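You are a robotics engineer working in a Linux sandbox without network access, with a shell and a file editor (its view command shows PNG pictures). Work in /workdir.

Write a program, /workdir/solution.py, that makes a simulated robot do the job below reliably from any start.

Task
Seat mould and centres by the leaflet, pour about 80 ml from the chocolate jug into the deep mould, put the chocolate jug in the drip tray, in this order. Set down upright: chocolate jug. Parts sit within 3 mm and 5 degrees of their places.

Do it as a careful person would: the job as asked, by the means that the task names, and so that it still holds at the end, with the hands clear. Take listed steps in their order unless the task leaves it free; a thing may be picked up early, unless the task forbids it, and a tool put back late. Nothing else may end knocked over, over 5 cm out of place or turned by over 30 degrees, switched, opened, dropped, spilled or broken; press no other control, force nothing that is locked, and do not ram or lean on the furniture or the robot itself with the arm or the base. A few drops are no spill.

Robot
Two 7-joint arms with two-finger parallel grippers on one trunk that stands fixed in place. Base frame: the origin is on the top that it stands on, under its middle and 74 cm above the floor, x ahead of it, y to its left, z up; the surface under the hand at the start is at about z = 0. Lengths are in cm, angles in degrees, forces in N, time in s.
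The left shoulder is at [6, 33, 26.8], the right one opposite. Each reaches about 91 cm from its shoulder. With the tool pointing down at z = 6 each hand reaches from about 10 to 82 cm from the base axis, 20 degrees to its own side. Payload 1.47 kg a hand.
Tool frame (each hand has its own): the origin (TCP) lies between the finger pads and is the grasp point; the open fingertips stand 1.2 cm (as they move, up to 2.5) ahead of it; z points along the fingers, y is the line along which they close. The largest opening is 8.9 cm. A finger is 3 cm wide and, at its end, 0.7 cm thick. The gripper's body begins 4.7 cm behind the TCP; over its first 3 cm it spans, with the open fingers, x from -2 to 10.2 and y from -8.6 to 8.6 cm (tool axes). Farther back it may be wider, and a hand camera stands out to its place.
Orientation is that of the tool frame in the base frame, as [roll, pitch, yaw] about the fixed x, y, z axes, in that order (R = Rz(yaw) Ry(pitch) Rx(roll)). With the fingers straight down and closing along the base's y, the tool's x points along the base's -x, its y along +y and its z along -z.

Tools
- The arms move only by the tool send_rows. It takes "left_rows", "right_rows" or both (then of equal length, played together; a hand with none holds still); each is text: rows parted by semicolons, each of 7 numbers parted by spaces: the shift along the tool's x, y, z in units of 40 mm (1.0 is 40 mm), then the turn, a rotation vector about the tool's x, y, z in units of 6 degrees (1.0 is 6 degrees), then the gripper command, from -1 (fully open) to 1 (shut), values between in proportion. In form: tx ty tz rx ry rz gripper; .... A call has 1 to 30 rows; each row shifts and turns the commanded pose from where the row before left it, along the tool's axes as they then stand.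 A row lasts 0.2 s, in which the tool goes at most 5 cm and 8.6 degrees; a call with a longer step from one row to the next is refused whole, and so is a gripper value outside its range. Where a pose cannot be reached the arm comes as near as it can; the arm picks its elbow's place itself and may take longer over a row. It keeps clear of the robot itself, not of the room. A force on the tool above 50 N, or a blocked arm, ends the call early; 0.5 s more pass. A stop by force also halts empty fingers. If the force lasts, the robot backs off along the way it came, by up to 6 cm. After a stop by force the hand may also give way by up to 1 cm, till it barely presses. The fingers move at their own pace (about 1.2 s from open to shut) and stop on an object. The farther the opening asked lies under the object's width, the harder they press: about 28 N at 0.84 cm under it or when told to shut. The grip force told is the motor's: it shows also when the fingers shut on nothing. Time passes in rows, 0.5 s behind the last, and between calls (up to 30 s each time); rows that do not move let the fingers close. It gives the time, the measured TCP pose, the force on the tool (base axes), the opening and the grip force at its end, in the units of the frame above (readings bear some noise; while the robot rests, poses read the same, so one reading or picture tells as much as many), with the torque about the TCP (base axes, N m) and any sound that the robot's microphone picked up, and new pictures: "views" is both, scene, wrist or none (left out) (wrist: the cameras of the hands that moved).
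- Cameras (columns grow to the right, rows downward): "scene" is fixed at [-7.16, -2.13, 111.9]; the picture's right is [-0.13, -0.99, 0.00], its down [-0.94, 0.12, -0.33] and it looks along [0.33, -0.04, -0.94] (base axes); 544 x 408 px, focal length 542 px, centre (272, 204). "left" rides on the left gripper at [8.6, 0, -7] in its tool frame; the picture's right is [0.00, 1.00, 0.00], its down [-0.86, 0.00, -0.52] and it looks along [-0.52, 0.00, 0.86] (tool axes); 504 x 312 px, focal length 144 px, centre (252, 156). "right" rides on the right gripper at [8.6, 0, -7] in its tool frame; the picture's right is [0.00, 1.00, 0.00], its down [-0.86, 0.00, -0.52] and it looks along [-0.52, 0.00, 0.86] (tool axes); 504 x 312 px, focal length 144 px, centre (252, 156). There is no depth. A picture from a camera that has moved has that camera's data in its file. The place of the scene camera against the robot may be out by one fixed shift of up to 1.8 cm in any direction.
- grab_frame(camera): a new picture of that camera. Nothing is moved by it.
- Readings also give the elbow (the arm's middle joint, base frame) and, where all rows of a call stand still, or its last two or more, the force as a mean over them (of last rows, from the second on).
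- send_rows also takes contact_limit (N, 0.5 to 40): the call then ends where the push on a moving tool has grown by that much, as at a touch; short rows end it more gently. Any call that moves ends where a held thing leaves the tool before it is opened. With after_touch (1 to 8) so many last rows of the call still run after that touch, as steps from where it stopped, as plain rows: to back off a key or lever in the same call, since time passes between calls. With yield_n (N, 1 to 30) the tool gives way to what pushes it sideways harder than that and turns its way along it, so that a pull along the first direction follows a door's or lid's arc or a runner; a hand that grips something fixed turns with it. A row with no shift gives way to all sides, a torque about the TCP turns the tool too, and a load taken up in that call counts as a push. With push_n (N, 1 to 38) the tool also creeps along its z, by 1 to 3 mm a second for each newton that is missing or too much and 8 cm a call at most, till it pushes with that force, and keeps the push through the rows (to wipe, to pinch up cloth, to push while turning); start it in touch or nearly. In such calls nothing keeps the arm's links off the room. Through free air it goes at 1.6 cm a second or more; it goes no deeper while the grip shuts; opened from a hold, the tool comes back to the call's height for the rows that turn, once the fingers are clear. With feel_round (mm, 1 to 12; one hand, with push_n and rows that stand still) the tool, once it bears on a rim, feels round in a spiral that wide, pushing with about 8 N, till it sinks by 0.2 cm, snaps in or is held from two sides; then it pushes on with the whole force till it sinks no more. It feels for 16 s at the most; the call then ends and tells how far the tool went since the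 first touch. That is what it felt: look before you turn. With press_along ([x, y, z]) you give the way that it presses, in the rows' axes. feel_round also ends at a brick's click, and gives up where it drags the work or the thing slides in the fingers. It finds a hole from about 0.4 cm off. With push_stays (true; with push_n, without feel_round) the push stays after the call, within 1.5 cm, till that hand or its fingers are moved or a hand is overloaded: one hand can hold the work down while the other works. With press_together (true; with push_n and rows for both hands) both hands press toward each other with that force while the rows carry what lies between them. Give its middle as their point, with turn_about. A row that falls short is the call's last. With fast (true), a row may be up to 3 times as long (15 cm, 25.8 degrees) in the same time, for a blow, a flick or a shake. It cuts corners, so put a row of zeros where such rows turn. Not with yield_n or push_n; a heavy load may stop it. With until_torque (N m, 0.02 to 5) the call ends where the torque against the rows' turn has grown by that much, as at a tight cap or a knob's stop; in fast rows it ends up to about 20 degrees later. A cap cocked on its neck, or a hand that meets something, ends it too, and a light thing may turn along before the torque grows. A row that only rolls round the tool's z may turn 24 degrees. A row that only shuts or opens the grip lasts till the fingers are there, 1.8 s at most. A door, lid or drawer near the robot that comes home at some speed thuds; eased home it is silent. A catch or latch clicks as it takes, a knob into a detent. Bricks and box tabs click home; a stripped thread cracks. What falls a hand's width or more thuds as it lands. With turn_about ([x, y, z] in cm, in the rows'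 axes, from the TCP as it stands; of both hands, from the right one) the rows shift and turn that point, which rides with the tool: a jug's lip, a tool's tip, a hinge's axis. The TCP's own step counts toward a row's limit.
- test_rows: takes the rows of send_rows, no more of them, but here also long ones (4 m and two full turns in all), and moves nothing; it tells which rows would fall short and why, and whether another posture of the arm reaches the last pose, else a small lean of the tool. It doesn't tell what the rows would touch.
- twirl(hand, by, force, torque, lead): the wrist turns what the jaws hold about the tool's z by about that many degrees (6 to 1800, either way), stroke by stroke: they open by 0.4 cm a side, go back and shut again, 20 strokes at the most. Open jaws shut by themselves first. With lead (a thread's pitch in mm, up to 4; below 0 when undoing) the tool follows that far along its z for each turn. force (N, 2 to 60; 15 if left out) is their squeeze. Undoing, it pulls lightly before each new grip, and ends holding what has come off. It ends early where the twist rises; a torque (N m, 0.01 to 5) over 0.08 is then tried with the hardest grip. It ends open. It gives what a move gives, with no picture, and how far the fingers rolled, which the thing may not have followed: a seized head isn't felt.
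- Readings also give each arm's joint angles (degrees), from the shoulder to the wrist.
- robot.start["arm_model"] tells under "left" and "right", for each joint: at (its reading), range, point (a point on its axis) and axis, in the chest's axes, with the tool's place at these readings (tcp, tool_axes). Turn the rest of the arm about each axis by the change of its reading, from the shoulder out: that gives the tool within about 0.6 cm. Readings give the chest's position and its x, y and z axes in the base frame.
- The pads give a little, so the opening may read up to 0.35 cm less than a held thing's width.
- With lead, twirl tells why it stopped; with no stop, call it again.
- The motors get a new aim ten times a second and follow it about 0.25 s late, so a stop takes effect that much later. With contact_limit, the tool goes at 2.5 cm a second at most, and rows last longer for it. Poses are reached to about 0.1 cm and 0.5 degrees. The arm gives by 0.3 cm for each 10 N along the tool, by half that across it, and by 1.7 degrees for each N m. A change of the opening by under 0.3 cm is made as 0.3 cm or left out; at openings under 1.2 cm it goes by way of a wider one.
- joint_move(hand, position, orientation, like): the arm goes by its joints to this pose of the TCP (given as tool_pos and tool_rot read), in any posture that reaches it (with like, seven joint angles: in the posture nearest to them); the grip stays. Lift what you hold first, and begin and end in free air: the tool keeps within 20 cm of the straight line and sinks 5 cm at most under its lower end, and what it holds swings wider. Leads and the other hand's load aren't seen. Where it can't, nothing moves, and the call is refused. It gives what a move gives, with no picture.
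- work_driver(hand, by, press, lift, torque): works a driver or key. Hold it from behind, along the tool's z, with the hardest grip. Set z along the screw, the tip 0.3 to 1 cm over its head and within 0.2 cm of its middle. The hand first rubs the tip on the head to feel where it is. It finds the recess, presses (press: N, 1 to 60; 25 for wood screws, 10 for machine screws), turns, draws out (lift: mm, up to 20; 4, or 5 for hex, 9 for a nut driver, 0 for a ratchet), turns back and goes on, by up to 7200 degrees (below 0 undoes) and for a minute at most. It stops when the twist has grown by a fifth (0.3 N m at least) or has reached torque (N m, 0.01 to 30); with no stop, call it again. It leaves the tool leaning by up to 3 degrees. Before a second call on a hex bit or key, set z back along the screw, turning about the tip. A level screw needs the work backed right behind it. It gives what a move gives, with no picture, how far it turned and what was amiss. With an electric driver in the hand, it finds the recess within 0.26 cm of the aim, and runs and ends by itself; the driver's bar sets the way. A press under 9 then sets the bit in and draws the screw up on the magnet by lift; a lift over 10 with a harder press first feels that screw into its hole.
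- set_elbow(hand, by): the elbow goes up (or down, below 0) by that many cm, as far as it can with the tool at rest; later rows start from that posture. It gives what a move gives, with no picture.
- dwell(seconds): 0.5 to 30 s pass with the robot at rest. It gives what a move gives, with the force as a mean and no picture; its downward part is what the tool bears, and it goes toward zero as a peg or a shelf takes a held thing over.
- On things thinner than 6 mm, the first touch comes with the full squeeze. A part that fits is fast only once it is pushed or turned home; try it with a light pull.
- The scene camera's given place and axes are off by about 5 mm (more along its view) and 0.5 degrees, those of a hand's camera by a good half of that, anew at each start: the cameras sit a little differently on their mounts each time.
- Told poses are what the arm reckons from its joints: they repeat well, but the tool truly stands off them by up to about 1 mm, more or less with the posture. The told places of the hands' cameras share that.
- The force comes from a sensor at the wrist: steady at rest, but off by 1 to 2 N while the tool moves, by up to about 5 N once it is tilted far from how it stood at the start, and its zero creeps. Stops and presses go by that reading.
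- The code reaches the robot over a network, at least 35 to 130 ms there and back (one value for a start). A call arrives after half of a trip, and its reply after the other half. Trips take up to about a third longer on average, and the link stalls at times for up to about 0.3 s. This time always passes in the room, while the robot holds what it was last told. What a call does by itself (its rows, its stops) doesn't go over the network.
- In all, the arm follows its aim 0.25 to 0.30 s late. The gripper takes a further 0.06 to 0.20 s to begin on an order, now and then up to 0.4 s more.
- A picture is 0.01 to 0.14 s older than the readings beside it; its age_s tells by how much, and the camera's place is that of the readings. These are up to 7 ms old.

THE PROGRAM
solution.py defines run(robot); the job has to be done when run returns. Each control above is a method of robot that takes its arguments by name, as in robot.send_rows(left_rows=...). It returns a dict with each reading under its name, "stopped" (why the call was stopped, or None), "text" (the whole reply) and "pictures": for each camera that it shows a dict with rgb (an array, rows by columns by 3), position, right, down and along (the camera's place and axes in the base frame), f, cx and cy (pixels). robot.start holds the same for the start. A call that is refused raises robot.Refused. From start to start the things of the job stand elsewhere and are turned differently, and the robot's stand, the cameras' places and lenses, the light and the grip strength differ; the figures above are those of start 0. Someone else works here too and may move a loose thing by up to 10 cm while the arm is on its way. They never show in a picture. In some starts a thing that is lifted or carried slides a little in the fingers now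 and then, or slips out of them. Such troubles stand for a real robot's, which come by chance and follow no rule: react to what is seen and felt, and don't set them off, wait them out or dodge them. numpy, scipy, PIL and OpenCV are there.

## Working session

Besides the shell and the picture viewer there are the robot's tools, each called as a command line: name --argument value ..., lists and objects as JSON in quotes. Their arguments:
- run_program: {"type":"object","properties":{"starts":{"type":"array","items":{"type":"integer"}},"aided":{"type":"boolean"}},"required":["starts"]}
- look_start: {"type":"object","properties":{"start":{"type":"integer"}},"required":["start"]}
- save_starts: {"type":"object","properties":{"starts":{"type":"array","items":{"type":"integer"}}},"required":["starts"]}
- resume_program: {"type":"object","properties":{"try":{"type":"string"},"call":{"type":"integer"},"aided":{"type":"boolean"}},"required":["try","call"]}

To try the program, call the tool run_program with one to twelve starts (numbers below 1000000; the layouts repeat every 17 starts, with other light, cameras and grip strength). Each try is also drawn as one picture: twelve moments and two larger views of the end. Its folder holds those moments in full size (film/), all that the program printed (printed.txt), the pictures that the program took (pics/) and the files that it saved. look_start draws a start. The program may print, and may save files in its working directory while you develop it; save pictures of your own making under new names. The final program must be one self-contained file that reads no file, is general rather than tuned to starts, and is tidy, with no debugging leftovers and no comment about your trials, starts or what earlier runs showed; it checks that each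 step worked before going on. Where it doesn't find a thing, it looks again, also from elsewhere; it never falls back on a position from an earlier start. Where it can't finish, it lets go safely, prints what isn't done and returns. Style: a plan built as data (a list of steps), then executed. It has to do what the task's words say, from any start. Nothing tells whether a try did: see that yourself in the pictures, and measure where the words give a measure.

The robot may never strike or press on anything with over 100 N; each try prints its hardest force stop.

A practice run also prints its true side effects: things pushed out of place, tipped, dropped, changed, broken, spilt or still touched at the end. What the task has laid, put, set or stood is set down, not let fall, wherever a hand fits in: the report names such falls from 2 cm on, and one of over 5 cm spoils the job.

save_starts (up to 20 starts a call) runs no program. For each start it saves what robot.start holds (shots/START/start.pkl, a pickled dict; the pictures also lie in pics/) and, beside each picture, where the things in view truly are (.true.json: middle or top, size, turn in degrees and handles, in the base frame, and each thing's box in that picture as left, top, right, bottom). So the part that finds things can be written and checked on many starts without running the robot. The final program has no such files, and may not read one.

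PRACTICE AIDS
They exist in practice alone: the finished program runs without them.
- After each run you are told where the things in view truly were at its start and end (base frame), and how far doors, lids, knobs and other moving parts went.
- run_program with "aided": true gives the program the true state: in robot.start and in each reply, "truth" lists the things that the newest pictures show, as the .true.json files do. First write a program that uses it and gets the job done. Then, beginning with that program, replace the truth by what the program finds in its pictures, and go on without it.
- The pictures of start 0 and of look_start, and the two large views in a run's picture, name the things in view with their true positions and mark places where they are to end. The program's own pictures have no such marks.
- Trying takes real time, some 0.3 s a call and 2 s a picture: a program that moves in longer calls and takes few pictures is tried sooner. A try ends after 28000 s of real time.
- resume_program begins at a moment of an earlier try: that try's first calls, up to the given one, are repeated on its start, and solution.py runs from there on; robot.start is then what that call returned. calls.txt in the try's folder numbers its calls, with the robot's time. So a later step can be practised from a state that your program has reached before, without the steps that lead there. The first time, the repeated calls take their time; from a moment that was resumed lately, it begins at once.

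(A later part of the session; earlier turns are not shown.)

```bash
cd /workdir && cat src/30_views.py src/34_fitting.py; cat dev/log.py dev/rep.sh dev/rp.py
```

```text
# ---------------------------------------------------------------- pictures


class Camera:
    """What has been learnt of a hand camera: its mounting error and how it shows the table's colour."""

    def __init__(self):
        self.error = np.zeros(6)
        self.table = None


def hand_hulls(opening):
    """Convex pieces, in tool axes, that hide the scene from the hand's own camera."""
    tip, inner = fingertip(opening), opening / 2
    blade = grid([-1.5, 1.5], [inner, inner + 0.7], [tip, tip - 4.0])
    back = grid([-1.5, 1.5], [inner + 0.3, inner + 1.35], [tip - 1.9, tip - 5.5])
    link = np.concatenate([grid([-1.5, 1.8], [inner + 0.7, inner + 2.3], [tip - 4.0]),
                           grid([-1.5, 1.8], [min(inner + 0.7, 1.5 + inner / 2), 7.0 + inner / 2], [-6.0])])
    body = grid([-2.0, 2.1], [-7.0, 7.0], [-4.6, -8.0])
    return [piece * (1, side, 1) for piece in (blade, back, link) for side in (1, -1)] + [body]


class View:
    """A picture from a hand camera, with its colours told relative to the table's."""

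    def __init__(self, picture, camera, tool, opening):
        axes = np.array([picture["right"], picture["down"], picture["along"]]).T
        self.told = Frame(np.array(picture["position"]), Rotation.from_matrix(axes).as_matrix())
        self.focal, self.middle = picture["f"], np.array([picture["cx"], picture["cy"]]) - 0.5
        self.camera, self.tool, self.opening = camera, tool, opening
        self.rgb, self.images = picture["rgb"], {}
        if camera.table is None:
            camera.table = self.table_colour()

    def table_colour(self):
        """The commonest strong colour on the plane in front of the robot."""
        pixels = self.project(grid(range(14, 56), range(-44, 45), [0.0]))
        colours = self.sample(self.rgb, pixels[self.shows(pixels)]) + 4
        strength = np.log(colours.max(1) / colours.min(1))
        return np.median(colours[abs(strength - np.percentile(strength, 75)) < 0.15], 0)

    @property
    def frame(self):
        return self.told.nudged(self.camera.error)

    @property
    def colours(self):
        return ((self.rgb + 4.0) / self.camera.table).astype(np.float32)

    def filtered(self, cue):
        if cue not in self.images:
            self.images[cue] = cue(self.colours)
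        return self.images[cue]

    def project(self, points, error=None):
        local = (self.frame if error is None else self.told.nudged(error)).into(points)
        return local[..., :2] / np.maximum(local[..., 2:], 0.05) * self.focal + self.middle

    def cover(self, hulls, margin=2):
        """A mask of the pixels that some convex pieces take up."""
        mask = np.zeros(self.rgb.shape[:2], np.uint8)
        for hull in hulls:
            cv2.fillConvexPoly(mask, cv2.convexHull(self.project(hull).round().astype(np.int32)), 1)
        return cv2.dilate(mask, np.ones((2 * margin + 1,) * 2, np.uint8)) > 0

    @cached_property
    def unhidden(self):
        return ~self.cover([self.tool.out(hull) for hull in hand_hulls(self.opening)])

    @staticmethod
    def sample(image, pixels):
        spots = [pixels[..., 1], pixels[..., 0]]
        if image.ndim == 2:
            return map_coordinates(image, spots, float, 1)
        return np.stack([map_coordinates(image[..., k], spots, float, 1) for k in range(image.shape[2])], -1)

    def shows(self, pixels):
        return self.sample(self.unhidden.view(np.uint8), pixels) > 0.99
# ---------------------------------------------------------------- measuring things

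# Ways in which a fit may change a frame: shifts along and turns about its own axes.
FREE = np.eye(6)
LEVEL, SHIFTS, ROUND, ROLLING = FREE[[0, 1, 5]], FREE[:3], FREE[:5], FREE[1:4]
CAMERA_DOUBT = np.array([0.3, 0.3, 0.4, 0.35, 0.35, 0.35])
POSE_DOUBT = 0.04


def rim(prism, height, step=0.4):
    """Points round a prism at a height and the edge's direction there, with the outside on its right."""
    points, normals = prism.outline(step)
    return points + height * Z, np.cross(Z, normals)


def silhouette(prism, eye, step=0.4, creases=False):
    """The outer edges of a prism as seen from an eye; with creases also the rest of the face that is turned to it."""
    points, normals = prism.outline(step)
    facing, along = dot(eye - points, normals) > 0, np.cross(Z, normals)
    edges = []
    for height, way, open_face in ((prism.high, 1, eye[2] > prism.high), (prism.low, -1, eye[2] < prism.low)):
        shown = (facing != open_face) | (creases and open_face)
        edges.append((points[shown] + height * Z, along[shown] * (way if open_face else -way)))
    if not prism.core.any() and facing.any():
        heights = np.arange(prism.low + step / 2, prism.high, step)[:, None] * Z
        spread = np.degrees(np.arccos(prism.corner / apart(eye, (0, 0))))
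        edges += [(prism.corner * toward(bearing(eye) + way * spread) + heights, np.tile(way * Z, (len(heights), 1)))
                  for way in (1, -1)]
    return joined(edges)


def joined(edges):
    return tuple(np.concatenate(part) for part in zip(*edges))


def in_sight(points, eye, screens):
    """Which points are not behind one of some things."""
    rays = points[:, None] + unit(eye - points)[:, None] * np.arange(0.4, 12, 0.4)[:, None]
    return np.all([np.ones(len(points), bool)] + [thing.distance(rays).min(1) > 0.1 for thing in screens], 0)


@dataclass(frozen=True)
class Shape:
    """What is fitted: edges(eye) in a thing's own axes, across which cue(colours) falls by at least `contrast`."""

    edges: object
    cue: object
    contrast: float


class Trace:
    """The edge points of a shape and where, within some pixels of the expected place, one view shows them."""

    def __init__(self, view, shape, frame, reach, screens=()):
        points, directions = shape.edges(frame.into(view.frame.pos))
        pixels = view.project(frame.out(points))
        along = unit(view.project(frame.out(points + 0.05 * directions)) - pixels)
        normals = along @ [[0, 1], [-1, 0]]
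        shown = view.shows(pixels + 2 * normals) & view.shows(pixels - 2 * normals)
        shown &= in_sight(frame.out(points), view.frame.pos, screens)
        self.view, self.points, self.normals = view, points[shown], normals[shown]
        offsets = np.arange(-reach - 1.5, reach + 1.6, 0.5)
        lines = pixels[shown, None] + offsets[:, None] * self.normals[:, None]
        image = view.filtered(shape.cue)
        profile = np.mean([view.sample(image, lines + side * along[shown, None]) for side in (-1, 0, 1)], 0)
        fall = profile[:, :-4] - profile[:, 4:]
        fall = (fall if fall.ndim == 2 else length(fall)) * view.shows(lines[:, 2:-2])
        peak = (fall * np.exp(-(offsets[2:-2] / reach) ** 2 / 2))[:, 1:-1].argmax(1) + 1
        before, top, after = (fall[np.arange(len(peak)), peak + i] for i in (-1, 0, 1))
        between = np.clip((after - before) / np.maximum(4 * top - 2 * before - 2 * after, 1e-6), -1, 1)
        self.found = pixels[shown] + (offsets[peak + 2] + between / 2)[:, None] * self.normals
        self.weights = ramp(top, shape.contrast / 2, shape.contrast)

    def misses(self, frame, error=None):
        return dot(self.view.project(frame.out(self.points), error) - self.found, self.normals)


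@dataclass(frozen=True)
class Fit:
    """A measured frame, the share of the edges in sight that bear it out, and how many those are."""

    frame: Frame
    support: float
    count: int

    @staticmethod
    def of(frame, traces):
        hits = np.concatenate([trace.weights * ramp(abs(trace.misses(frame)), 1.4, 0.7) for trace in traces])
        return Fit(frame, hits.sum() / max(len(hits), 1), len(hits))


def best_of(fits):
    return max(fits, key=lambda found: found.support)


def softened(misses, scale):
    """Residuals whose squares grow ever more slowly beyond a scale, so that stray edges count little."""
    return np.sign(misses) * scale * np.sqrt(np.log1p((misses / scale) ** 2))


def sliding(frame):
    """The ways of a level shift."""
    return np.pad(frame.rot[:2], ((0, 0), (0, 3)))


def fit(shape, frame, views, ways, reaches, screens=()):
    """Changes a frame in some ways until a shape's edges lie on the pictures', sought within ever fewer pixels."""
    for reach in reaches:
        traces = [Trace(view, shape, frame, reach, screens) for view in views]

        def residuals(change):
            moved = frame.nudged(change @ ways)
            return np.concatenate([*(trace.weights * softened(trace.misses(moved), reach / 4) for trace in traces),
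                                   change @ ways * (1, 1, 1, 0.03, 0.03, 0.03)])

        frame = frame.nudged(least_squares(residuals, np.zeros(len(ways)), method="lm", xtol=1e-3).x @ ways)
    return Fit.of(frame, traces)


def calibrate(shape, frame, views):
    """Finds a camera's mounting error from views of one level thing; each may be off as the arm's pose may be."""
    camera = views[0].camera
    for reach in (8, 4, 2):
        traces = [Trace(view, shape, frame, reach) for view in views]

        def residuals(values):
            moved, error, slips = frame.nudged(values[:3] @ LEVEL), values[3:9], values[9:].reshape(-1, 6)
            misses = [trace.weights * softened(trace.misses(moved, error + slip * POSE_DOUBT), reach / 4) / 0.5
                      for trace, slip in zip(traces, slips)]
            return np.concatenate([*misses, error / CAMERA_DOUBT, slips.ravel()])

        values = least_squares(residuals, np.r_[0, 0, 0, camera.error, np.zeros(6 * len(views))], method="lm").x
        frame, camera.error = frame.nudged(values[:3] @ LEVEL), values[3:9]
    return Fit.of(frame, traces)


def greyness(colours):
    return colours[..., 2] - colours[..., 0]


def darkness(colours):
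    return -brightness(colours)


def shade_and_hue(colours):
    red, green, blue = np.moveaxis(np.log(colours + (0.1, 0.15, 0.25)), -1, 0)
    return np.stack([0.8 * green, 2 * (red - green), blue - green], -1)


def blueness(colours):
    return np.log(colours[..., 2] + 0.2)


def lack_of_brown(colours):
    """Blind to white glints."""
    return colours[..., 2] * np.exp(WHITE_HUE.sum()) - colours[..., 0]


def jug_rim(eye):
    """Both edges of the jug's bright rim, which runs out into the spout and looks wider from afar."""
    def ring(way, angles):
        radius = 2.83 + way * 0.0085 * length(eye - JUG.high * Z) + SPOUT_LENGTH * np.exp(-(angles / 21) ** 2)
        return toward(angles) * radius[:, None] + JUG.high * Z

    around = np.arange(-178.0, 180, 4)
    return joined((ring(way, angles), way * unit(ring(way, angles + 1) - ring(way, angles - 1)))
                  for way, angles in ((1, around), (-1, around[abs(around) > 40])))


def cavity_rims(squash=1.0):
    points, directions = joined(rim(cavity, cavity.high, 0.7) for cavity in CAVITIES.values())
    return points * (1, squash, 1), directions


def flat_shape(edges, cue, contrast):
    return Shape(lambda eye: edges, cue, contrast)


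SHAPES = {
    "carrier": flat_shape(rim(CARRIER, CARRIER.high, 0.8), greyness, 0.3),
    "mould": flat_shape(cavity_rims(), darkness, 0.2),
    "held mould": flat_shape(cavity_rims(MOULD_SQUASH), darkness, 0.2),
    "jug": Shape(jug_rim, blueness, 0.3),
    "board": flat_shape(rim(BOARD, BOARD.high, 0.8), greyness, 0.3),
    "tray": flat_shape(rim(TRAY, TRAY.high, 0.5), greyness, 0.3),
    "centre": Shape(lambda eye: silhouette(cylinder(1.02, -0.95, 0.95), eye, 0.25, True), shade_and_hue, 0.25),
    "standing centre": Shape(lambda eye: silhouette(cylinder(1.02, -0.75, 1.0), eye, 0.25, True), shade_and_hue, 0.25),
}


def chocolate_level(view, jug):
    """How high the chocolate stands in the jug, from the size of its surface; None if that does not show."""
    eye, (points, directions) = jug.into(view.frame.pos), rim(cylinder(JUG_BORE, 0, 0), 0, 0.15)
    levels = []
    for height in np.arange(0.5, JUG.high - 2, 0.75):
        mouth = points + (JUG.high - height) / (eye[2] - height) * (eye - height * Z - points)
        shown = length(mouth[:, :2]) < JUG_BORE - 0.3
        shape = flat_shape((points[shown], directions[shown]), lack_of_brown, 0.045)
        found = fit(shape, jug @ Frame.level(height * Z, 0), [view], SHIFTS, (4, 2.5, 2))
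        middle = jug.into(found.frame.pos)
        if found.support > 0.5 and found.count > 25 and length(middle[:2]) < 0.4 and abs(middle[2] - height) < 0.8:
            levels.append((found.support, middle[2]))
    return max(levels)[1] if levels else None
# dev hook: logs calls, fits and truth; does not change behaviour
import pickle as _pk, time as _time, sys as _sys, traceback as _tb
_LOG=open('log.txt','w'); _S=[]; _B={}
np.set_printoptions(suppress=True,precision=2,linewidth=200)
def _log(*a):
    b=_B.get('b'); print(f"{b.readings['t']:6.1f}" if b else '',*a,file=_LOG,flush=True)
_call=Rig.call
def _callw(self,control,**k):
    _B['b']=self; _B['n']=_B.get('n',0)+1
    try: r=_call(self,control,**k)
    except Setback as e: _log('  REFUSED',str(e)[:60],k.get('hand'),np.round(k.get('like',0)).tolist(),np.round(k.get('position',0),1)); raise
    if r.get('truth') is not None:
        old=_B.get('truth') or []; _B['truth']=r['truth']; P=lambda t:np.array(t.get('centre',t.get('top')))
        for t in r['truth']:
            o=min([u for u in old if u['name']==t['name']],key=lambda u:length(P(u)-P(t)),default=None); h=[a.held for a in self.arms if a.held]
            if o and len(old)==len(r['truth']) and (length(P(o)-P(t))>0.45 or abs(o.get('tilt',0)-t.get('tilt',0))>6) and not (h and h[0].name in t['name'] and length(h[0].frame.pos-P(t))<(0.45 if h[0].name in LOOKS else 5.5)): _log('    TRUTH',t['name'],P(o),o.get('tilt'),'->',P(t),t.get('tilt'))
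    if control!='grab_frame':
        h=k.get('hand') or ('left' if 'left_rows' in k else 'right' if 'right_rows' in k else self.active.hand); a=self.arms[h=='right']; p=a.pose
        _log(f"  #{_B['n']} {control[:5]} {h[0]} {p.pos} h{wrap(p.heading):.0f} p{p.pitch:.0f} q{a.posture.round().astype(int).tolist() if control=='joint_move' else ''} o{a.reading('opening')} g{a.reading('grasp_force')} F{a.reading('contact_force')}",(r.get('stopped') or '').replace('the force on the tool changed by as much as was asked','TOUCH').split(';')[0],r.get('sound') or '','<'.join(_sys._getframe(i).f_code.co_name for i in (3,4,5)) if control=='send_rows' else '')
    return r
Rig.call=_callw
_look=Arm.look
def _lookw(self):
    v=_look(self); f=_sys._getframe(1); names=[]
    while f and len(names)<3: names.append(f.f_code.co_name); f=f.f_back
    v.index=len(_S)
    _S.append(dict(tag='<'.join(names),hand=self.hand,rgb=v.rgb,told=(v.told.pos,v.told.rot),focal=v.focal,middle=v.middle,tool=(v.tool.pos,v.tool.rot),opening=v.opening,truth=_B.get('truth'),error=self.camera.error.copy(),table=self.camera.table,things=[(t.name,t.frame.pos,t.frame.rot) for t in self.rig.things],walls=[(t.frame.pos,t.frame.rot) for t in self.rig.fixtures if t.name=='wall'],top=self.rig.table and (self.rig.table.frame.pos,self.rig.table.frame.rot,self.rig.table.parts[0].long,self.rig.table.parts[0].wide),q=self.posture))
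    _log(f"  #{_B['n']} look {v.index} {_S[-1]['tag']}")
    return v
Arm.look=_lookw
def _true(name,pos):
    c=[t for t in _B.get('truth') or [] if name in t['name']]
    if not c: return ''
    t=min(c,key=lambda t:apart(t.get('centre',t.get('top')),pos)); p=np.array(t.get('centre',t.get('top')))
    return f"true {p} y{t['yaw']} t{t.get('tilt')} d{(pos-p)[:2]}"
_fit=fit
def fit(shape,frame,views,*a,**k):
    F=_fit(shape,frame,views,*a,**k); n=next((n for n,s in SHAPES.items() if s is shape),None); who=_sys._getframe(1).f_code.co_name
    if n and who!='<genexpr>': _log(f"    fit {n} {[getattr(v,'index',-1) for v in views][-3:]} s{F.support:.2f}/{F.count} {F.frame.pos} y{F.frame.yaw:.1f} t{F.frame.tilt:.1f} moved{F.frame.pos-frame.pos}",_true(n.split()[-1],F.frame.pos))
    return F
def _wrap(name,after=None):
    f=globals()[name]
    def g(*a,**k):
        r=f(*a,**k); _log('   ',name,after(r,*a) if after else r); return r
    globals()[name]=g
_wrap('pinch',lambda r,b,a,c:f"{c.name} {a.asked} {a.reading('grasp_force')}"); _wrap('chocolate_level'); _wrap('gauge'); _wrap('seat_miss',lambda r,b,c,cav:f"{r:.2f} {b['mould'].frame.into(c.frame.pos)-seat(cav)}"); _wrap('mould_is_seated'); _wrap('tilt_keeping')
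_meas=Bench.measure
def _measw(self,t,views,*a,**k):
    global best_of
    keep=best_of; got=[]; f0=t.frame
    def bo(fits): got.append(keep(fits)); return got[-1]
    best_of=bo
    try: r=_meas(self,t,views,*a,**k)
    finally: best_of=keep
    F=got[-1]; _log(f"    fit {t.name} {[getattr(v,'index',-1) for v in views][-3:]} s{F.support:.2f}/{F.count} {F.frame.pos} y{F.frame.yaw:.1f} t{F.frame.tilt:.1f} moved{F.frame.pos-f0.pos}",_true(t.name,F.frame.pos)); return r
Bench.measure=_measw
_oj=Bench.orient_jug
def _ojw(self,v): _oj(self,v); f=self['jug'].frame; _log(f'    oriented {f.pos} {f.yaw:.0f}',_true('jug',f.pos))
Bench.orient_jug=_ojw
_study=Bench.study
def _studyw(self,c):
    r=_study(self,c); _log('    studied',c.name,c.frame.pos,f'tilt {c.frame.tilt:.0f} axis {bearing(c.frame.rot[:,2]):.0f}',_true(c.name,c.frame.pos),len(self.centres)); return r
Bench.study=_studyw
_co=carry_out
def carry_out(bench,step):
    _B['b']=bench; _log('STEP',step.text,f"(call {_B.get('n',0)})")
    if _B.get('stop') and _B['stop'] in step.text: return False
    return _co(bench,step)
_rec=recover
def recover(bench):
    _log('SETBACK',_sys.exc_info()[1]); _rec(bench)
_run=run
def run(robot):
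    t0=_time.time(); c0=_time.process_time()
    try: _run(robot)
    finally:
        _pk.dump({k:v for k,v in robot.start.items() if k!='pictures'},open('start.pkl','wb')); _pk.dump(_S,open('S.pkl','wb')); print(f"real {_time.time()-t0:.0f} cpu {_time.process_time()-c0:.0f} pics {len(_S)}")
#!/bin/bash
# short report of the runs with a number
for r in /workdir/runs/$1_*; do echo == $(basename $r); grep "SETBACK\|TRUTH\|REFUSED\|gauge [0-9N]\|tilt_keeping" $r/log.txt | awk '!($2=="TRUTH" && $1<60)' | cut -c1-150 | uniq -c -f1 | cut -c6- | head -${2:-25}; done
"""replay helpers for S.pkl written by dev/log.py"""
import pickle,sys,glob,os
from sol import *
np.set_printoptions(suppress=True,precision=2,linewidth=200)
def load(run): return pickle.load(open(glob.glob(f'/workdir/runs/{run}*/S.pkl')[0],'rb'))
def view(s,cam=None):
    v=View.__new__(View); v.told=Frame(*s['told']); v.focal=s['focal']; v.middle=s['middle']; v.tool=Frame(*s['tool']); v.opening=s['opening']; v.rgb=s['rgb']; v.images={}
    if cam is None: cam=Camera(); cam.error=s['error']; cam.table=s['table']
    v.camera=cam; return v
def true(s,name,pos=None):
    c=[t for t in s['truth'] or [] if name in t['name']]
    return c[0] if pos is None else min(c,key=lambda t:apart(t.get('centre',t.get('top')),pos))
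class Fake:
    class Refused(Exception): pass
    def __init__(s,n=0): s.start=pickle.load(open(f'/workdir/shots/{n}/start.pkl','rb'))
def bench_at(s,n=0):
    b=Bench(Fake(n))
    for name,pos,rot in s['things']: b.things.append(Thing(name,Frame(pos,rot),PARTS.get(name,(MOULD_REST,) if name=='rest' else (CENTRE,))))
    return b
def bgr(s): return np.ascontiguousarray(s['rgb'][:,:,::-1])
def sheet(ims,cols,f='/tmp/m.png'):
    ims=list(ims); ims+=[np.zeros_like(ims[0])]*(-len(ims)%cols)
    cv2.imwrite(f,np.vstack([np.hstack(ims[i:i+cols]) for i in range(0,len(ims),cols)]))
def label(im,t,k=1):
    im=cv2.resize(im,None,fx=k,fy=k,interpolation=cv2.INTER_CUBIC) if k!=1 else im.copy(); cv2.putText(im,str(t),(4,16),0,0.5,(0,255,255),1); return im
def crop(s,p,r=40,k=3,t=''):
    u,v=view(s).project(np.array(p,float)).round().astype(int); im=cv2.copyMakeBorder(bgr(s),300,300,300,300,0); u=np.clip(u,-200,700);v=np.clip(v,-200,500)
    return label(im[v+300-r:v+300+r,u+300-r:u+300+r],t,k)
class Sim:
    """kinematic stand-in for the robot: prints what is asked"""
    class Refused(Exception): pass
    def __init__(s,run):
        s.start=pickle.load(open(glob.glob(f'/workdir/runs/{run}*/start.pkl')[0],'rb')); s.quiet=False
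    def put(s,arm,q):
        f=arm.model.tools(np.array(q,float)[None])[0]; h=arm.hand
        r={f'{h}_tool_pos':f.pos,f'{h}_tool_rot':Rotation.from_matrix(f.rot).as_euler('xyz',degrees=True),f'{h}_joint angles':np.array(q,float),'stopped':None}
        s.b.readings.update(r); return r
    def joint_move(s,hand,position,orientation,like):
        a=s.b.arms[hand=='right']; p=Pose.of(a.model.tools(np.array(like)[None])[0])
        if not s.quiet: print(' joint',hand,np.round(like).astype(int),p.pos,f'h{p.heading:.0f} p{p.pitch:.0f} stray {a.stray(a.posture,np.array(like)):.1f}')
        return s.put(a,like)
    def send_rows(s,left_rows=None,right_rows=None,**k):
        a=s.b.arms[left_rows is None]; f=a.frame; fs=[]
        for r in (left_rows or right_rows).split(';'):
            v=np.array(r.split(),float); f=f.nudged(np.r_[v[:3]*4,v[3:6]*6]); fs.append(f)
        q=a.model.track(a.posture,fs)[-1]; p=Pose.of(f)
        if not s.quiet: print(' rows',a.hand,len(fs),q.round().astype(int),p.pos,f'h{p.heading:.0f} p{p.pitch:.0f}')
        return s.put(a,q)
    def dwell(s,seconds): return {}
def world(run,i):
    """bench as it stood at view i of a run, the other arm at home"""
    s=load(run)[i]; r=Sim(run); b=r.b=Bench(r)
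    for name,pos,rot in s['things']: b.things.append(Thing(name,Frame(pos,rot),PARTS.get(name,(MOULD_REST,) if name=='rest' else (CENTRE,))))
    b.fixtures+=[Thing('wall',Frame(*w),(WALL,)) for w in s['walls']]
    b.table=Thing('table',Frame(*s['top'][:2]),(Prism(*s['top'][2:],-1.,0.),))
    for a in b.arms:
        if a.hand==s['hand']: r.put(a,s['q']); b.active=a; a.asked=s['opening']
        else: r.put(a,a.easiest(a.home)[0])
    return b,b.active,s
```

```bash
cd /workdir && cat src/60_mould.py src/62_centres.py
```

```text
# ---------------------------------------------------------------- the mould


def mould_grip(mould, turned, pitch):
    """Astride the two long dividers, just short of the middle, with the fingertips on the cavities' floor."""
    heading, slant = mould.yaw + turned, np.radians(pitch)
    height = CAVITY.low + 0.55 * np.cos(slant) + FINGER_WIDTH / 2 * np.sin(slant)
    place = mould.out(height * Z - 2.15 * toward(turned))
    return pose_with((0, 0, fingertip(OPENINGS["mould"]) - 0.55), place, heading, pitch)


def mould_seat(bench, turned):
    return bench["carrier"].frame @ SEATED @ Frame.level(np.zeros(3), turned)


def mould_is_seated(bench, view):
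    mould = bench["mould"]
    if not bench.measure(bench["carrier"], [view]):
        return False
    off = mould_seat(bench, 0).inverse() @ mould.frame
    if apart(off.pos, (0, 0)) > 0.22 or abs(off.pos[2]) > 0.35 or abs(wrap(off.yaw, 180)) > 2 or off.tilt > 2:
        return False
    mould.frame = Frame.level(at_height(mould.frame.pos, CARRIER.high), mould.frame.yaw)
    return True


def mould_ways(bench):
    mould = bench["mould"]
    touching = (mould, bench["carrier"], bench["rest"], TABLE)
    for arm, turned, pitch in itertools.product(bench.arms, (0, 180), (0, 10, 20)):
        grip = mould_grip(mould.frame, turned, pitch)
        toil = arm.toil(grip, OPENINGS["mould"], touching) + pitch / 12
        for seat_turned in (0, 180) if toil < np.inf else ():
            goal = mould_grip(mould_seat(bench, seat_turned), turned, pitch)
            twisting = abs(arm.twist(goal) - arm.twist(grip)) / 100
            yield toil + arm.toil(goal, OPENINGS["mould"], touching) + twisting, arm, grip, turned, seat_turned


def measure_hold(bench, arm, ways):
    """Looks how the mould or the jug sits in the hand and returns the view."""
    view = arm.look()
    if not bench.measure(arm.held, [view], ways, (14, 8, 5, 3, 2)):
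        raise Setback(f"the {arm.held.name} does not sit in the hand as it should")
    arm.take(arm.held)
    return view


def seat_mould(bench):
    mould = bench["mould"]
    if mould_is_seated(bench, bench.locate("mould")):
        return
    bench.locate("carrier", 26)
    way = bench.choose(mould_ways(bench))
    if not way:
        raise Setback("the mould is out of reach")
    arm, grip, turned, seat_turned = way
    arm.grip(OPENINGS["mould"])
    arm.go(grip.raised(HOVER + 1), [grip])
    bench.check_place("mould", arm.look())
    grip = mould_grip(mould.frame, turned, grip.pitch)
    if not arm.feel(grip.raised(-0.5), 3.0, 2.4) or arm.frame.pos[2] > grip.pos[2] + 0.5:
        raise Setback("the fingers did not find the cavities' floor")
    arm.rise(0.22, CREEP)
    arm.grip(0.0)
    arm.take(mould)
    lift(arm)
    measure_hold(bench, arm, FREE)

    seat_frame = mould_seat(bench, seat_turned)
    bring(arm, holding_at(seat_frame, arm.hold))
    measure_hold(bench, arm, FREE)
    lower(arm, holding_at(seat_frame, arm.hold), 7.0, 1.1)
    arm.let_go(OPENINGS["mould"])
    arm.rise(HOVER, GENTLE)
    if not mould_is_seated(bench, bench.locate("mould")):
        raise Setback("the mould does not sit squarely on the carrier")
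# ---------------------------------------------------------------- the centres

PINCHES = {"marshmallow": 1.97, "marzipan": 1.93, "biscuit": 1.92}  # openings that hold a centre and leave no dent
RELEASE = 2.7  # an opening that just frees a centre
TIPS = fingertip(2.0)
HELD_STANDING = np.array([0.0, 0.0, TIPS + 0.3])  # held by its top, so that the fingers stay above the dividers
SEAT_TOLERANCE = 0.16


def seat_miss(bench, centre, cavity):
    """How far a centre is from its place; infinite unless it stands."""
    miss = length(bench["mould"].frame.into(centre.frame.pos) - seat(cavity))
    return miss if centre.frame.tilt < 3 else np.inf


def deliveries(bench, centre, cavity):
    """Ways of taking a standing centre straight to its cavity."""
    mould = bench["mould"]
    for arm in bench.arms:
        goals = []
        for turned in (90, 270, 0, 180):
            goal = pose_with(HELD_STANDING, mould.frame.out(seat(cavity)), mould.frame.yaw + turned)
            toil = arm.toil(goal, RELEASE, (centre, mould, bench["carrier"])) + 2.0 * (turned % 180 == 0)
            goals.append((toil, arm.twist(goal), turned))
        for turned in range(0, 360, 15) if min(goals)[0] < np.inf else ():
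            grip = pose_with(HELD_STANDING, centre.frame.pos, mould.frame.yaw + turned)
            onward, seat_turned = min((toil + abs(twist - arm.twist(grip)) / 200, way) for toil, twist, way in goals)
            toil = arm.toil(grip, RELEASE, (centre,))
            yield toil + onward + 0.4 * (arm is not bench.active), arm, grip, seat_turned


def pinch(bench, arm, centre):
    """Closes the fingers on a centre no farther than it takes to hold it."""
    for opening in np.arange(PINCHES[centre.name], 1.66, -0.05):
        arm.grip(opening)
        bench.dwell(0.5)
        if arm.squeeze() > 0.42:
            middle = arm.frame.out(arm.frame.into(centre.frame.pos) * (1, 0, 1))
            centre.frame = replace(centre.frame, pos=middle)
            arm.take(centre)
            return
        arm.grip(RELEASE)
    raise Setback(f"the {centre.name} centre is not between the fingers")


def pick_centre(bench, arm, centre, grip):
    """Grips a centre, looking before and after, and lifts it."""
    wide = OPENINGS[centre.name]
    arm.grip(wide if arm.room(frames_of([grip, grip.raised(1.5)]), wide, (centre,)) > 0.3 else RELEASE)
    arm.go(grip.raised(HOVER), [grip])
    found = bench.refit(centre, [arm.look()])
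    shift = found.frame.pos - centre.frame.pos
    if found.support < 0.5 or length(shift) > 0.5:
        raise Setback(f"the {centre.name} centre is no longer where it was")
    centre.frame = found.frame
    if arm.feel(grip.moved(shift), 3.0):
        raise Setback(f"a finger met something by the {centre.name} centre")
    see_centre_in_hand(bench, arm, centre)
    pinch(bench, arm, centre)
    lift(arm)


def see_centre_in_hand(bench, arm, centre):
    """Checks that a centre is between the fingers where it is thought to be, and returns the view."""
    view = arm.look()
    found = bench.refit(centre, [view])
    if found.support < 0.25 or abs((found.frame.pos - centre.frame.pos) @ arm.frame.rot[:, 0]) > 0.35:
        raise Setback(f"the {centre.name} centre is not where it should be between the fingers")
    return view


def deliver(bench, centre, cavity, arm, grip, turned):
    """Sets a standing centre into its cavity and measures where it stands there."""
    mould = bench["mould"]

    def goal():
        return pose_with(arm.hold.pos, mould.frame.out(seat(cavity)), mould.frame.yaw + turned)

    pick_centre(bench, arm, centre, grip)
    bring(arm, goal())
    check_mould(bench, see_centre_in_hand(bench, arm, centre))
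    if arm.feel(goal().raised(0.35), 3.0, 1.2):
        raise Setback(f"the {centre.name} centre met something above its cavity")
    arm.settle(goal().raised(0.35))
    lower(arm, goal(), 3.0)
    arm.let_go(RELEASE)
    arm.rise(HOVER, GENTLE)
    view = arm.look()
    check_mould(bench, view)
    centre.frame = Frame.level(at_height(centre.frame.pos, mould.frame.out(seat(cavity))[2]), 0)
    found = bench.refit(centre, [view])
    if found.support < 0.55:
        raise Setback(f"the {centre.name} centre does not stand in its cavity")
    centre.frame = found.frame


def check_mould(bench, view):
    bench.mould_in_doubt = True
    bench.check_place("mould", view, reaches=(4, 2))
    bench.mould_in_doubt = False


def restaging_grips(centre):
    """Grips (cost, pose, pitch) after which a centre, set down at that pitch, stands or else lies as before."""
    axis, lean = centre.frame.rot[:, 2], centre.frame.tilt

    def grip(heading, pitch, depth, slide=0.0):
        return pose_with((slide, 0, TIPS - depth), centre.frame.pos, heading, pitch)

    if lean < 60:
        for heading in range(0, 360, 15) if lean < 3 else (bearing(axis), bearing(axis) + 180):
            righting = np.degrees(np.arctan2(axis @ toward(heading), axis[2]))
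            for pitch, depth in itertools.product((0, -12, 12, -24, 24, 36), (0.2, -0.3)):
                yield abs(pitch) / 30 - depth, grip(heading, pitch, depth), np.clip(pitch + righting, -20, 60)
    if lean >= 60:
        for heading in (bearing(axis), bearing(axis) + 180):
            rise = wrap(np.degrees(np.arctan2(axis[2], axis @ toward(heading))), 180)
            for pitch, depth in ((-10, 0.55), (-10, 0.35), (0, 0.55)):
                upright = pitch + 90 - rise
                if upright < 92:
                    yield upright / 90 - depth, grip(heading, pitch, depth, -0.6), min(upright, 66)
    if lean >= 3:
        for turned, pitch, depth in itertools.product(range(0, 360, 90), (0, -15, 15), (0.5, 0.0, -0.35)):
            if turned % 180 or depth > 0 or lean < 60:
                yield 5 + abs(pitch) / 20 - depth, grip(bearing(axis) + turned, pitch, depth), pitch


def restage(bench, centre):
    """Moves a centre that cannot be delivered as it is to a free place, and stands it up if the grip allows."""
    ways = [(cost + arm.toil(grip, RELEASE, (centre,)), arm, grip, pitch)
            for cost, grip, pitch in restaging_grips(centre) for arm in bench.arms]
    for _ in range(12):
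        way = bench.choose(ways)
        if not way:
            break
        arm, grip, pitch = way
        hold = grip.frame.inverse() @ centre.frame
        goals = resting_poses(bench, arm, centre, hold, pitch, 4.5, (0, 25, -25))
        if goals:
            pick_centre(bench, arm, centre, grip)
            set_down(arm, handiest(arm, goals))
            return
        ways = [way for way in ways if way[1] is not arm or way[3] != pitch]
    raise Setback(f"the {centre.name} centre cannot be gripped where it is")


def seat_centre(bench, kind, cavity):
    if bench.mould_in_doubt:
        refind_mould(bench)
    centre = bench.loose_centre(kind)
    bench.study(centre)
    for _ in range(6):
        way = centre.frame.tilt < 3 and bench.choose(deliveries(bench, centre, cavity))
        if way:
            deliver(bench, centre, cavity, *way)
        else:
            restage(bench, centre)
            bench.study(centre)
        if seat_miss(bench, centre, cavity) < SEAT_TOLERANCE:
            bench.seated[cavity] = centre
            return
    raise Setback(f"the {kind} centre does not come to stand in its place")


def refind_mould(bench):
    """Finds the mould anew, with the centres that are in it."""
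    mould = bench["mould"]
    view = bench.locate("mould")
    if not (mould_is_seated(bench, view) or mould_is_seated(bench, bench.locate("carrier", 26))):
        seat_mould(bench)
    for cavity, centre in bench.seated.items():
        centre.frame = Frame.level(mould.frame.out(seat(cavity)), 0)
    bench.mould_in_doubt = False


def check_centres(bench):
    """Looks at the filled mould from two sides and seats again any centre that has left its place."""
    refind_mould(bench)
    mould = bench["mould"]
    views = [bench.observe(mould.frame.pos + 2 * Z, 18, mould.frame.yaw + turned, 25) for turned in (90, 270)]
    if not bench.measure(mould, views):
        raise Setback("the mould cannot be made out")
    astray = []
    for cavity, kind in bench.recipe:
        centre = bench.seated.get(cavity)
        found = centre and bench.refit(centre, views)
        if found and found.support > 0.5:
            centre.frame = found.frame
        if not found or found.support <= 0.5 or seat_miss(bench, centre, cavity) > SEAT_TOLERANCE + 0.07:
            astray.append((cavity, kind))
    for cavity, kind in astray:
        bench.seated.pop(cavity, None)
        seat_centre(bench, kind, cavity)
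    if astray:
        raise Setback("some centres had to be seated again")
```

```bash
cd /workdir && for s in 212; do awk '/STEP pour/{p=1} p' runs/029_start$s/log.txt | cut -c1-210 | grep -v "chocolate_level\|tilt_keeping" | head -120; done
```

```text
 628.3 STEP pour 80 ml into the mould (call 382)
 630.3   #383 joint r [42.99  5.04 22.51] h-21 p26 q[68, -1, -17, 126, -33, 37, 98] o2.69 g0.1 F[0.0, -0.3, -0.5]   
 633.0   #384 joint r [ 83.39 -13.13  31.14] h14 p40 q[12, 41, 4, 62, -5, 37, 2] o2.69 g0.0 F[0.0, -0.4, -0.2]   
 634.1   #385 joint r [ 81.82 -13.47  10.3 ] h14 p25 q[12, 56, 4, 63, -4, 36, 2] o2.69 g0.0 F[0.1, -0.9, -0.2]   
 634.1   #386 look 101 observe<locate<pour
 634.1     fit tray [101] s1.00/80 [ 90.91 -11.17   0.  ] y28.4 t0.0 moved[-0.19 -0.17  0.  ] true [ 90.9 -11.1   0.4] y29.0 tNone d[ 0.01 -0.07]
 636.4   #387 joint r [ 83.4  -13.17  30.88] h14 p40 q[12, 41, 4, 63, -5, 36, 2] o2.69 g0.2 F[-0.2, -0.5, -0.4]   
 638.6   #388 joint r [65.54 -9.87 32.07] h21 p25 q[21, 13, 0, 95, 0, 47, 0] o2.69 g0.0 F[0.1, -0.5, -0.2]   
 639.9   #389 joint r [ 64.81 -10.2   15.41] h21 p10 q[21, 28, 1, 95, 0, 48, 0] o2.69 g0.0 F[0.2, -0.5, 0.5]   
 639.9   #390 look 102 observe<locate<take_jug
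 639.9     fit jug [102] s0.97/160 [71.21 -7.79  0.  ] y-72.9 t0.0 moved[-0.29  0.11  0.  ] true [70.6 -6.1  4.3] y108.0 t0 d[ 0.61 -1.69]
 639.9     fit jug [102] s0.97/160 [71.21 -7.79  0.  ] y-72.9 t0.0 moved[-0. -0.  0.] true [70.6 -6.1  4.3] y108.0 t0 d[ 0.61 -1.69]
 639.9     oriented [71.21 -7.79  0.  ] -73 true [70.6 -6.1  4.3] y108.0 t0 d[ 0.61 -1.69]
 643.9   #391 send_ l [48.   33.01 37.03] h-0 p10 q o8.84 g0.1 F[-0.1, -0.4, -0.2]   grip<grip_jug<take_jug
 646.5   #392 joint r [ 48.04 -32.99  36.99] h0 p10 q[0, -19, 0, 116, 0, 74, 0] o2.69 g0.0 F[0.4, 0.0, 0.0]   
 648.8   #393 joint l [71.24 -7.83 13.51] h-73 p35 q[17, 52, 16, 67, 20, 40, -62] o8.84 g0.1 F[0.0, -1.1, 0.5]   
 648.8   #394 look 103 grip_jug<take_jug<pour
 648.8     fit jug [103] s0.97/160 [70.99 -7.82  0.  ] y-72.9 t0.0 moved[-0.22 -0.03  0.  ] true [70.6 -6.1  4.3] y108.0 t0 d[ 0.39 -1.72]
 653.4   #395 send_ l [70.92 -7.87  6.5 ] h-73 p35 q o8.84 g0.0 F[-0.4, -1.0, 0.5]   play<feel<grip_jug
 653.4   #396 look 104 grip_jug<take_jug<pour
 653.4     fit jug [104] s0.85/115 [70.98 -7.84  0.  ] y-72.9 t0.0 moved[-0.01 -0.02  0.  ] true [70.6 -6.1  4.3] y108.0 t0 d[ 0.38 -1.74]
 654.7   #397 send_ l [71.   -7.81  6.53] h-73 p35 q o8.84 g0.0 F[-0.2, -0.9, 0.1]   play<feel<grip_jug
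 656.9   #398 send_ l [71.   -7.81  6.53] h-73 p35 q o5.56 g28.5 F[-0.1, -0.9, 0.2]   grip<grip_jug<take_jug
 656.9   #399 look 105 measure_hold<grip_jug<take_jug
 656.9     fit jug [105] s0.95/39 [71.02 -7.79 -0.  ] y-72.9 t0.0 moved[ 0.04  0.05 -0.  ] true [70.6 -6.2  4.3] y108.0 t0 d[ 0.42 -1.59]
 658.9   #400 send_ l [71.01 -7.74 10.73] h-73 p35 q o5.56 g27.1 F[-0.3, -0.9, -1.8]   play<follow<line
 665.2   #401 send_ l [47.37 -2.45 10.6 ] h22 p35 q o5.56 g27.7 F[0.4, -0.6, -1.9]   play<follow<<lambda>
 667.8   #402 dwell l [47.38 -2.46 10.59] h22 p35 q o5.56 g27.6 F[0.4, -0.7, -1.9]   
 667.8   #403 look 106 measure_hold<gauge<g
 667.8     fit jug [106] s0.85/39 [47.41 -2.43  4.09] y22.6 t0.5 moved[-0.    0.02  0.03] true [46.  -3.1  8.3] y-156.0 t1 d[1.41 0.67]
 667.8   #404 look 107 gauge<g<pour
 667.8     gauge 97.88529721420484
 667.8   #405 look 108 pour<carry_out<carry_out
 667.8     fit mould [108] s0.97/109 [50.51 -1.15  0.55] y69.4 t0.0 moved[-0.26 -0.03  0.  ] true [50.8 -1.1  1.5] y-110.0 t0 d[-0.29 -0.05]
 667.8   #406 look 109 pour<carry_out<carry_out
 667.8     fit carrier [109] s1.00/62 [50.56 -1.13  0.  ] y69.3 t0.0 moved[-0.27 -0.11  0.  ] true [50.8 -1.1  0.7] y-110.0 t0 d[-0.24 -0.03]
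 669.6   #407 send_ l [47.28 -2.65 10.75] h23 p35 q o5.56 g27.3 F[0.2, -0.6, -1.9]   play<follow<line
 673.1   #408 send_ l [47.02 -2.65 10.5 ] h23 p-16 q o5.56 g27.6 F[0.0, -0.3, -2.2]   play<follow<tip_jug
 678.7   #409 send_ l [48.2  -2.21  8.12] h22 p-45 q o5.56 g27.3 F[-0.5, -0.1, -1.6]   play<follow<tip_jug
 691.3   #410 dwell l [48.21 -2.19  8.15] h22 p-45 q o5.56 g27.3 F[-0.4, -0.3, -1.3]   
 693.8   #411 send_ l [46.98 -2.68 10.53] h23 p-16 q o5.56 g27.4 F[0.0, -0.5, -1.0]   play<follow<tip_jug
 696.4   #412 dwell l [46.97 -2.67 10.51] h23 p-16 q o5.56 g27.4 F[0.1, -0.4, -1.0]   
 699.8   #413 send_ l [47.22 -2.63 10.64] h23 p35 q o5.56 g26.7 F[0.1, -0.9, -1.0]   play<follow<tip_jug
 702.4   #414 dwell l [47.22 -2.63 10.63] h23 p35 q o5.56 g27.1 F[0.1, -0.9, -1.0]   
 702.4   #415 look 110 measure_hold<gauge<g
 702.4     fit jug [110] s0.78/37 [47.19 -2.53  4.13] y22.8 t0.3 moved[-0.01  0.02 -0.  ] true [45.9 -3.2  8.4] y-156.0 t0 d[1.29 0.67]
 702.4   #416 look 111 gauge<g<pour
 702.4     gauge 19.600509833676433
 702.4 STEP stand the jug in the drip tray (call 416)
 708.9   #417 send_ l [70.94 -7.81 10.67] h-73 p35 q o5.56 g26.8 F[-0.2, -0.9, -0.8]   play<follow<<lambda>
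 713.2   #418 send_ l [70.95 -7.92  6.55] h-73 p35 q o5.56 g27.9 F[0.1, -0.9, 0.5] stopped in row 18 (left hand): TOUCH  play<feel<lower
 714.6   #419 send_ l [70.94 -7.92  6.55] h-73 p35 q o8.88 g0.0 F[0.0, -0.7, 0.3]   grip<let_go<set_down
 717.3   #420 send_ l [70.84 -7.91 14.53] h-73 p35 q o8.88 g0.0 F[-0.2, -1.1, 0.1]   play<follow<line
 719.7   #421 joint l [47.99 33.09 37.06] h-0 p10 q[0, -19, 0, 116, 0, 73, 0] o8.88 g0.1 F[-0.1, -0.5, 0.3]   
 722.8   #422 joint r [ 81.22 -13.68  10.39] h14 p25 q[14, 54, 1, 66, -1, 35, 0] o2.69 g0.0 F[0.1, -0.5, -0.4]   
 722.8   #423 look 112 observe<locate<stand_jug_in_tray
 722.8     fit tray [112] s1.00/80 [ 90.92 -11.19   0.  ] y28.5 t0.0 moved[ 0.01 -0.02  0.  ] true [ 90.9 -11.1   0.4] y29.0 tNone d[ 0.02 -0.09]
 725.1   #424 joint r [ 82.75 -13.29  30.89] h14 p40 q[14, 39, 1, 66, -1, 35, 1] o2.69 g0.1 F[0.1, -0.5, -0.6]   
 727.4   #425 joint r [ 65.07 -10.3   31.92] h21 p25 q[17, 12, 4, 97, -1, 46, 1] o2.69 g0.0 F[0.1, -0.5, -0.2]   
 729.3   #426 joint r [ 64.26 -10.49  15.48] h21 p10 q[21, 26, 0, 97, 0, 47, 0] o2.69 g0.1 F[0.2, -0.3, -0.1]   
 729.3   #427 look 113 observe<locate<take_jug
 729.3     fit jug [113] s0.97/160 [71.19 -7.93  0.05] y-72.7 t0.0 moved[-0.24 -0.01  0.  ] true [70.6 -6.3  4.3] y108.0 t0 d[ 0.59 -1.63]
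 729.3     fit jug [113] s0.97/160 [71.19 -7.93  0.  ] y-72.7 t0.0 moved[-0.  0.  0.] true [70.6 -6.3  4.3] y108.0 t0 d[ 0.59 -1.63]
 729.3     oriented [71.19 -7.93  0.  ] -73 true [70.6 -6.3  4.3] y108.0 t0 d[ 0.59 -1.63]
 736.8   #428 joint r [ 47.99 -33.02  37.07] h-0 p10 q[1, -19, 0, 116, 0, 73, 0] o2.69 g0.0 F[-0.1, 0.0, -0.3]   
 738.9   #429 joint l [71.17 -8.   13.53] h-43 p35 q[26, 46, 8, 80, 6, 20, -18] o8.88 g0.0 F[-0.3, -1.0, 0.7]   
 738.9   #430 look 114 grip_jug<turn_jug<take_jug
 738.9     fit jug [114] s0.98/160 [70.87 -7.97  0.  ] y-72.6 t0.0 moved[-0.32 -0.04  0.  ] true [70.6 -6.3  4.3] y108.0 t0 d[ 0.27 -1.67]
 743.5   #431 send_ l [70.97 -7.94  6.46] h-43 p35 q o8.88 g0.1 F[-0.2, -1.1, 0.4]   play<feel<grip_jug
 743.5   #432 look 115 grip_jug<turn_jug<take_jug
 743.5     fit jug [115] s0.79/116 [70.89 -7.94  0.  ] y-72.6 t0.0 moved[0.02 0.03 0.  ] true [70.6 -6.3  4.3] y108.0 t0 d[ 0.29 -1.64]
 744.9   #433 send_ l [70.93 -7.87  6.49] h-43 p35 q o8.88 g0.0 F[-0.4, -1.1, 0.5]   play<feel<grip_jug
 747.0   #434 send_ l [70.89 -7.9   6.49] h-43 p35 q o5.61 g27.0 F[0.1, -1.0, 0.6]   grip<grip_jug<turn_jug
 747.0   #435 look 116 measure_hold<grip_jug<turn_jug
 747.0     fit jug [116] s0.94/45 [70.94 -7.9  -0.  ] y-72.6 t0.0 moved[0.05 0.04 0.  ] true [70.6 -6.2  4.3] y109.0 t0 d[ 0.34 -1.7 ]
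 749.0   #436 send_ l [70.82 -7.87 10.65] h-43 p35 q o5.61 g27.0 F[0.1, -1.0, -0.9]   play<follow<line
 755.8   #437 send_ l [ 43.56 -15.9   10.66] h-31 p35 q o5.61 g27.3 F[-0.1, -1.1, -1.0]   play<follow<<lambda>
 758.2   #438 send_ l [ 35.98 -17.93  10.69] h-30 p35 q o5.61 g27.5 F[-0.4, -1.0, -0.6]   play<follow<<lambda>
 762.4   #439 send_ l [ 36.04 -18.16   6.46] h-30 p35 q o5.61 g27.0 F[-0.1, -0.7, 0.4] stopped in row 18 (left hand): TOUCH  play<feel<lower
 763.9   #440 send_ l [ 35.97 -18.04   6.46] h-30 p35 q o8.84 g0.1 F[-0.1, -1.3, 0.3]   grip<let_go<set_down
 766.5   #441 send_ l [ 35.99 -18.03  14.45] h-30 p35 q o8.84 g0.0 F[-0.1, -1.2, 0.4]   play<follow<line
 767.8   #442 joint l [ 35.03 -19.94  23.06] h-30 p37 q[118, 13, -56, 125, 3, 11, 38] o8.84 g0.1 F[-0.1, -1.2, 0.5]   
 769.7   #443 joint l [ 32.88 -12.99  29.24] h-60 p25 q[64, -7, -5, 123, 1, 39, -1] o8.84 g0.0 F[-0.3, -0.8, 0.2]   
 770.8   #444 joint l [ 32.41 -11.84  15.37] h-59 p10 q[63, 8, -3, 123, 1, 39, -1] o8.84 g0.0 F[-0.2, -0.8, -0.2]   
 770.8   #445 look 117 observe<locate<take_jug
 770.8     fit jug [117] s0.98/160 [ 36.12 -18.12  -0.03] y-57.7 t0.0 moved[-0.37  0.02  0.  ] true [ 35.4 -16.7   4.3] y122.0 t0 d[ 0.72 -1.42]
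 770.8     fit jug [117] s0.98/160 [ 36.12 -18.12   0.  ] y-57.7 t0.0 moved[ 0. -0.  0.] true [ 35.4 -16.7   4.3] y122.0 t0 d[ 0.72 -1.42]
 770.8     oriented [ 36.12 -18.12   0.  ] -58 true [ 35.4 -16.7   4.3] y122.0 t0 d[ 0.72 -1.42]
 780.6   #446 send_ r [ 47.99 -33.03  37.07] h-0 p10 q o8.88 g0.0 F[0.2, -0.4, -0.1]   grip<grip_jug<take_jug
 783.5   #447 joint l [47.99 32.89 36.97] h-0 p10 q[1, -19, -1, 116, 0, 73, 0] o8.84 g0.0 F[0.0, -0.8, 0.2]   
 787.9   #448 joint r [ 36.13 -18.13  13.56] h-58 p45 q[37, -6, 14, 146, -46, 66, 138] o8.88 g0.1 F[0.1, 0.1, -1.2]   
 787.9   #449 look 118 grip_jug<take_jug<stand_jug_in_tray
 787.9     fit jug [118] s0.91/160 [ 36.32 -18.06   0.  ] y-57.7 t0.0 moved[0.2  0.06 0.  ] true [ 35.4 -16.7   4.3] y122.0 t0 d[ 0.92 -1.36]
 792.5   #450 send_ r [ 36.24 -18.02   6.42] h-58 p45 q o8.88 g0.1 F[0.0, 0.0, -1.2]   play<feel<grip_jug
 792.5   #451 look 119 grip_jug<take_jug<stand_jug_in_tray
 792.5     fit jug [119] s0.88/147 [ 36.37 -18.09   0.  ] y-57.7 t0.0 moved[ 0.05 -0.03  0.  ] true [ 35.4 -16.7   4.3] y122.0 t0 d[ 0.97 -1.39]
 793.9   #452 send_ r [ 36.39 -18.12   6.5 ] h-58 p45 q o8.88 g0.1 F[0.1, 0.1, -1.3]   play<feel<grip_jug
 796.1   #453 send_ r [ 36.39 -18.12   6.5 ] h-58 p45 q o5.56 g27.2 F[0.1, 0.1, -1.2]   grip<grip_jug<take_jug
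 796.1   #454 look 120 measure_hold<grip_jug<take_jug
 796.1     fit jug [120] s0.78/65 [ 36.4  -18.03  -0.  ] y-57.7 t0.0 moved[0.03 0.06 0.  ] true [ 35.4 -16.6   4.3] y122.0 t0 d[ 1.   -1.43]
 798.1   #455 send_ r [ 36.36 -18.05  10.77] h-58 p45 q o5.56 g27.6 F[0.2, 0.1, -2.7]   play<follow<line
 805.1   #456 send_ r [ 64.9  -14.7   10.61] h-21 p45 q o5.56 g27.5 F[0.1, -0.3, -2.5]   play<follow<<lambda>
 811.0     TRUTH drip tray [ 90.9 -11.1   0.6] 0 -> [ 93.1 -10.6   0.6] 0
 811.0   #457 send_ r [ 89.38 -11.69  10.66] h14 p45 q o5.56 g27.9 F[0.0, -0.9, -2.0]   play<follow<<lambda>
 812.5   #458 send_ r [ 89.49 -11.66   9.94] h14 p45 q o5.56 g27.4 F[0.2, -0.3, -0.6] stopped in row 5 (right hand): TOUCH  play<feel<lower
 812.5 SETBACK the jug did not come to rest where it should
 819.3     TRUTH drip tray [ 93.  -10.6   0.6] 0 -> [ 64.4 -15.2   0.4] None
 819.3   #459 send_ r [ 60.97 -15.21  10.53] h-27 p45 q o5.56 g27.9 F[0.3, -0.1, -2.3]   play<follow<<lambda>
 825.1     TRUTH drip tray [ 64.4 -15.2   0.4] None -> [ 43.5 -22.3   0.4] None
 825.1   #460 send_ r [ 36.28 -18.15  10.75] h-58 p45 q o5.56 g27.9 F[0.0, 0.4, -1.1]   play<follow<<lambda>
 826.2   #461 send_ r [ 36.28 -18.17  10.72] h-58 p45 q o5.56 g28.0 F[0.2, -0.1, -2.7] stopped in row 2 (right hand): TOUCH  play<feel<lower
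 827.3   #462 send_ r [ 36.4  -18.1   10.59] h-58 p45 q o5.56 g27.5 F[0.2, 0.2, -1.7] stopped in row 2 (right hand): TOUCH  play<feel<recover
 828.7     TRUTH chocolate jug [ 37.1 -19.3   4.9] 34 -> [ 37.2 -18.4   4.2] 40
 828.7   #463 send_ r [ 36.32 -18.16  10.59] h-58 p45 q o8.88 g0.0 F[0.1, 0.2, -1.5]   grip<let_go<recover
 830.6   #464 send_ r [ 36.31 -18.05  14.59] h-58 p45 q o8.88 g0.0 F[0.1, 0.0, -1.5]   play<follow<line
 833.2   #465 joint r [ 29.16 -18.81  15.35] h6 p10 q[59, -48, -26, 167, -32, 53, 51] o8.88 g0.1 F[0.2, -0.3, -0.3]   
 833.2   #466 look 121 observe<locate<jug_is_in_tray
 833.2     fit jug [121] s0.39/160 [ 37.26 -17.52   0.  ] y3.1 t0.0 moved[ 0.08 -0.31  0.  ] true [ 37.2 -18.4   4.2] y143.0 t40 d[0.06 0.88]
 835.1   #467 joint r [ 30.64 -20.45  15.38] h27 p10 q[48, -47, -24, 168, -24, 49, 18] o8.88 g0.1 F[0.3, -0.3, -0.1]   
 835.1   #468 look 122 observe<locate<jug_is_in_tray
```

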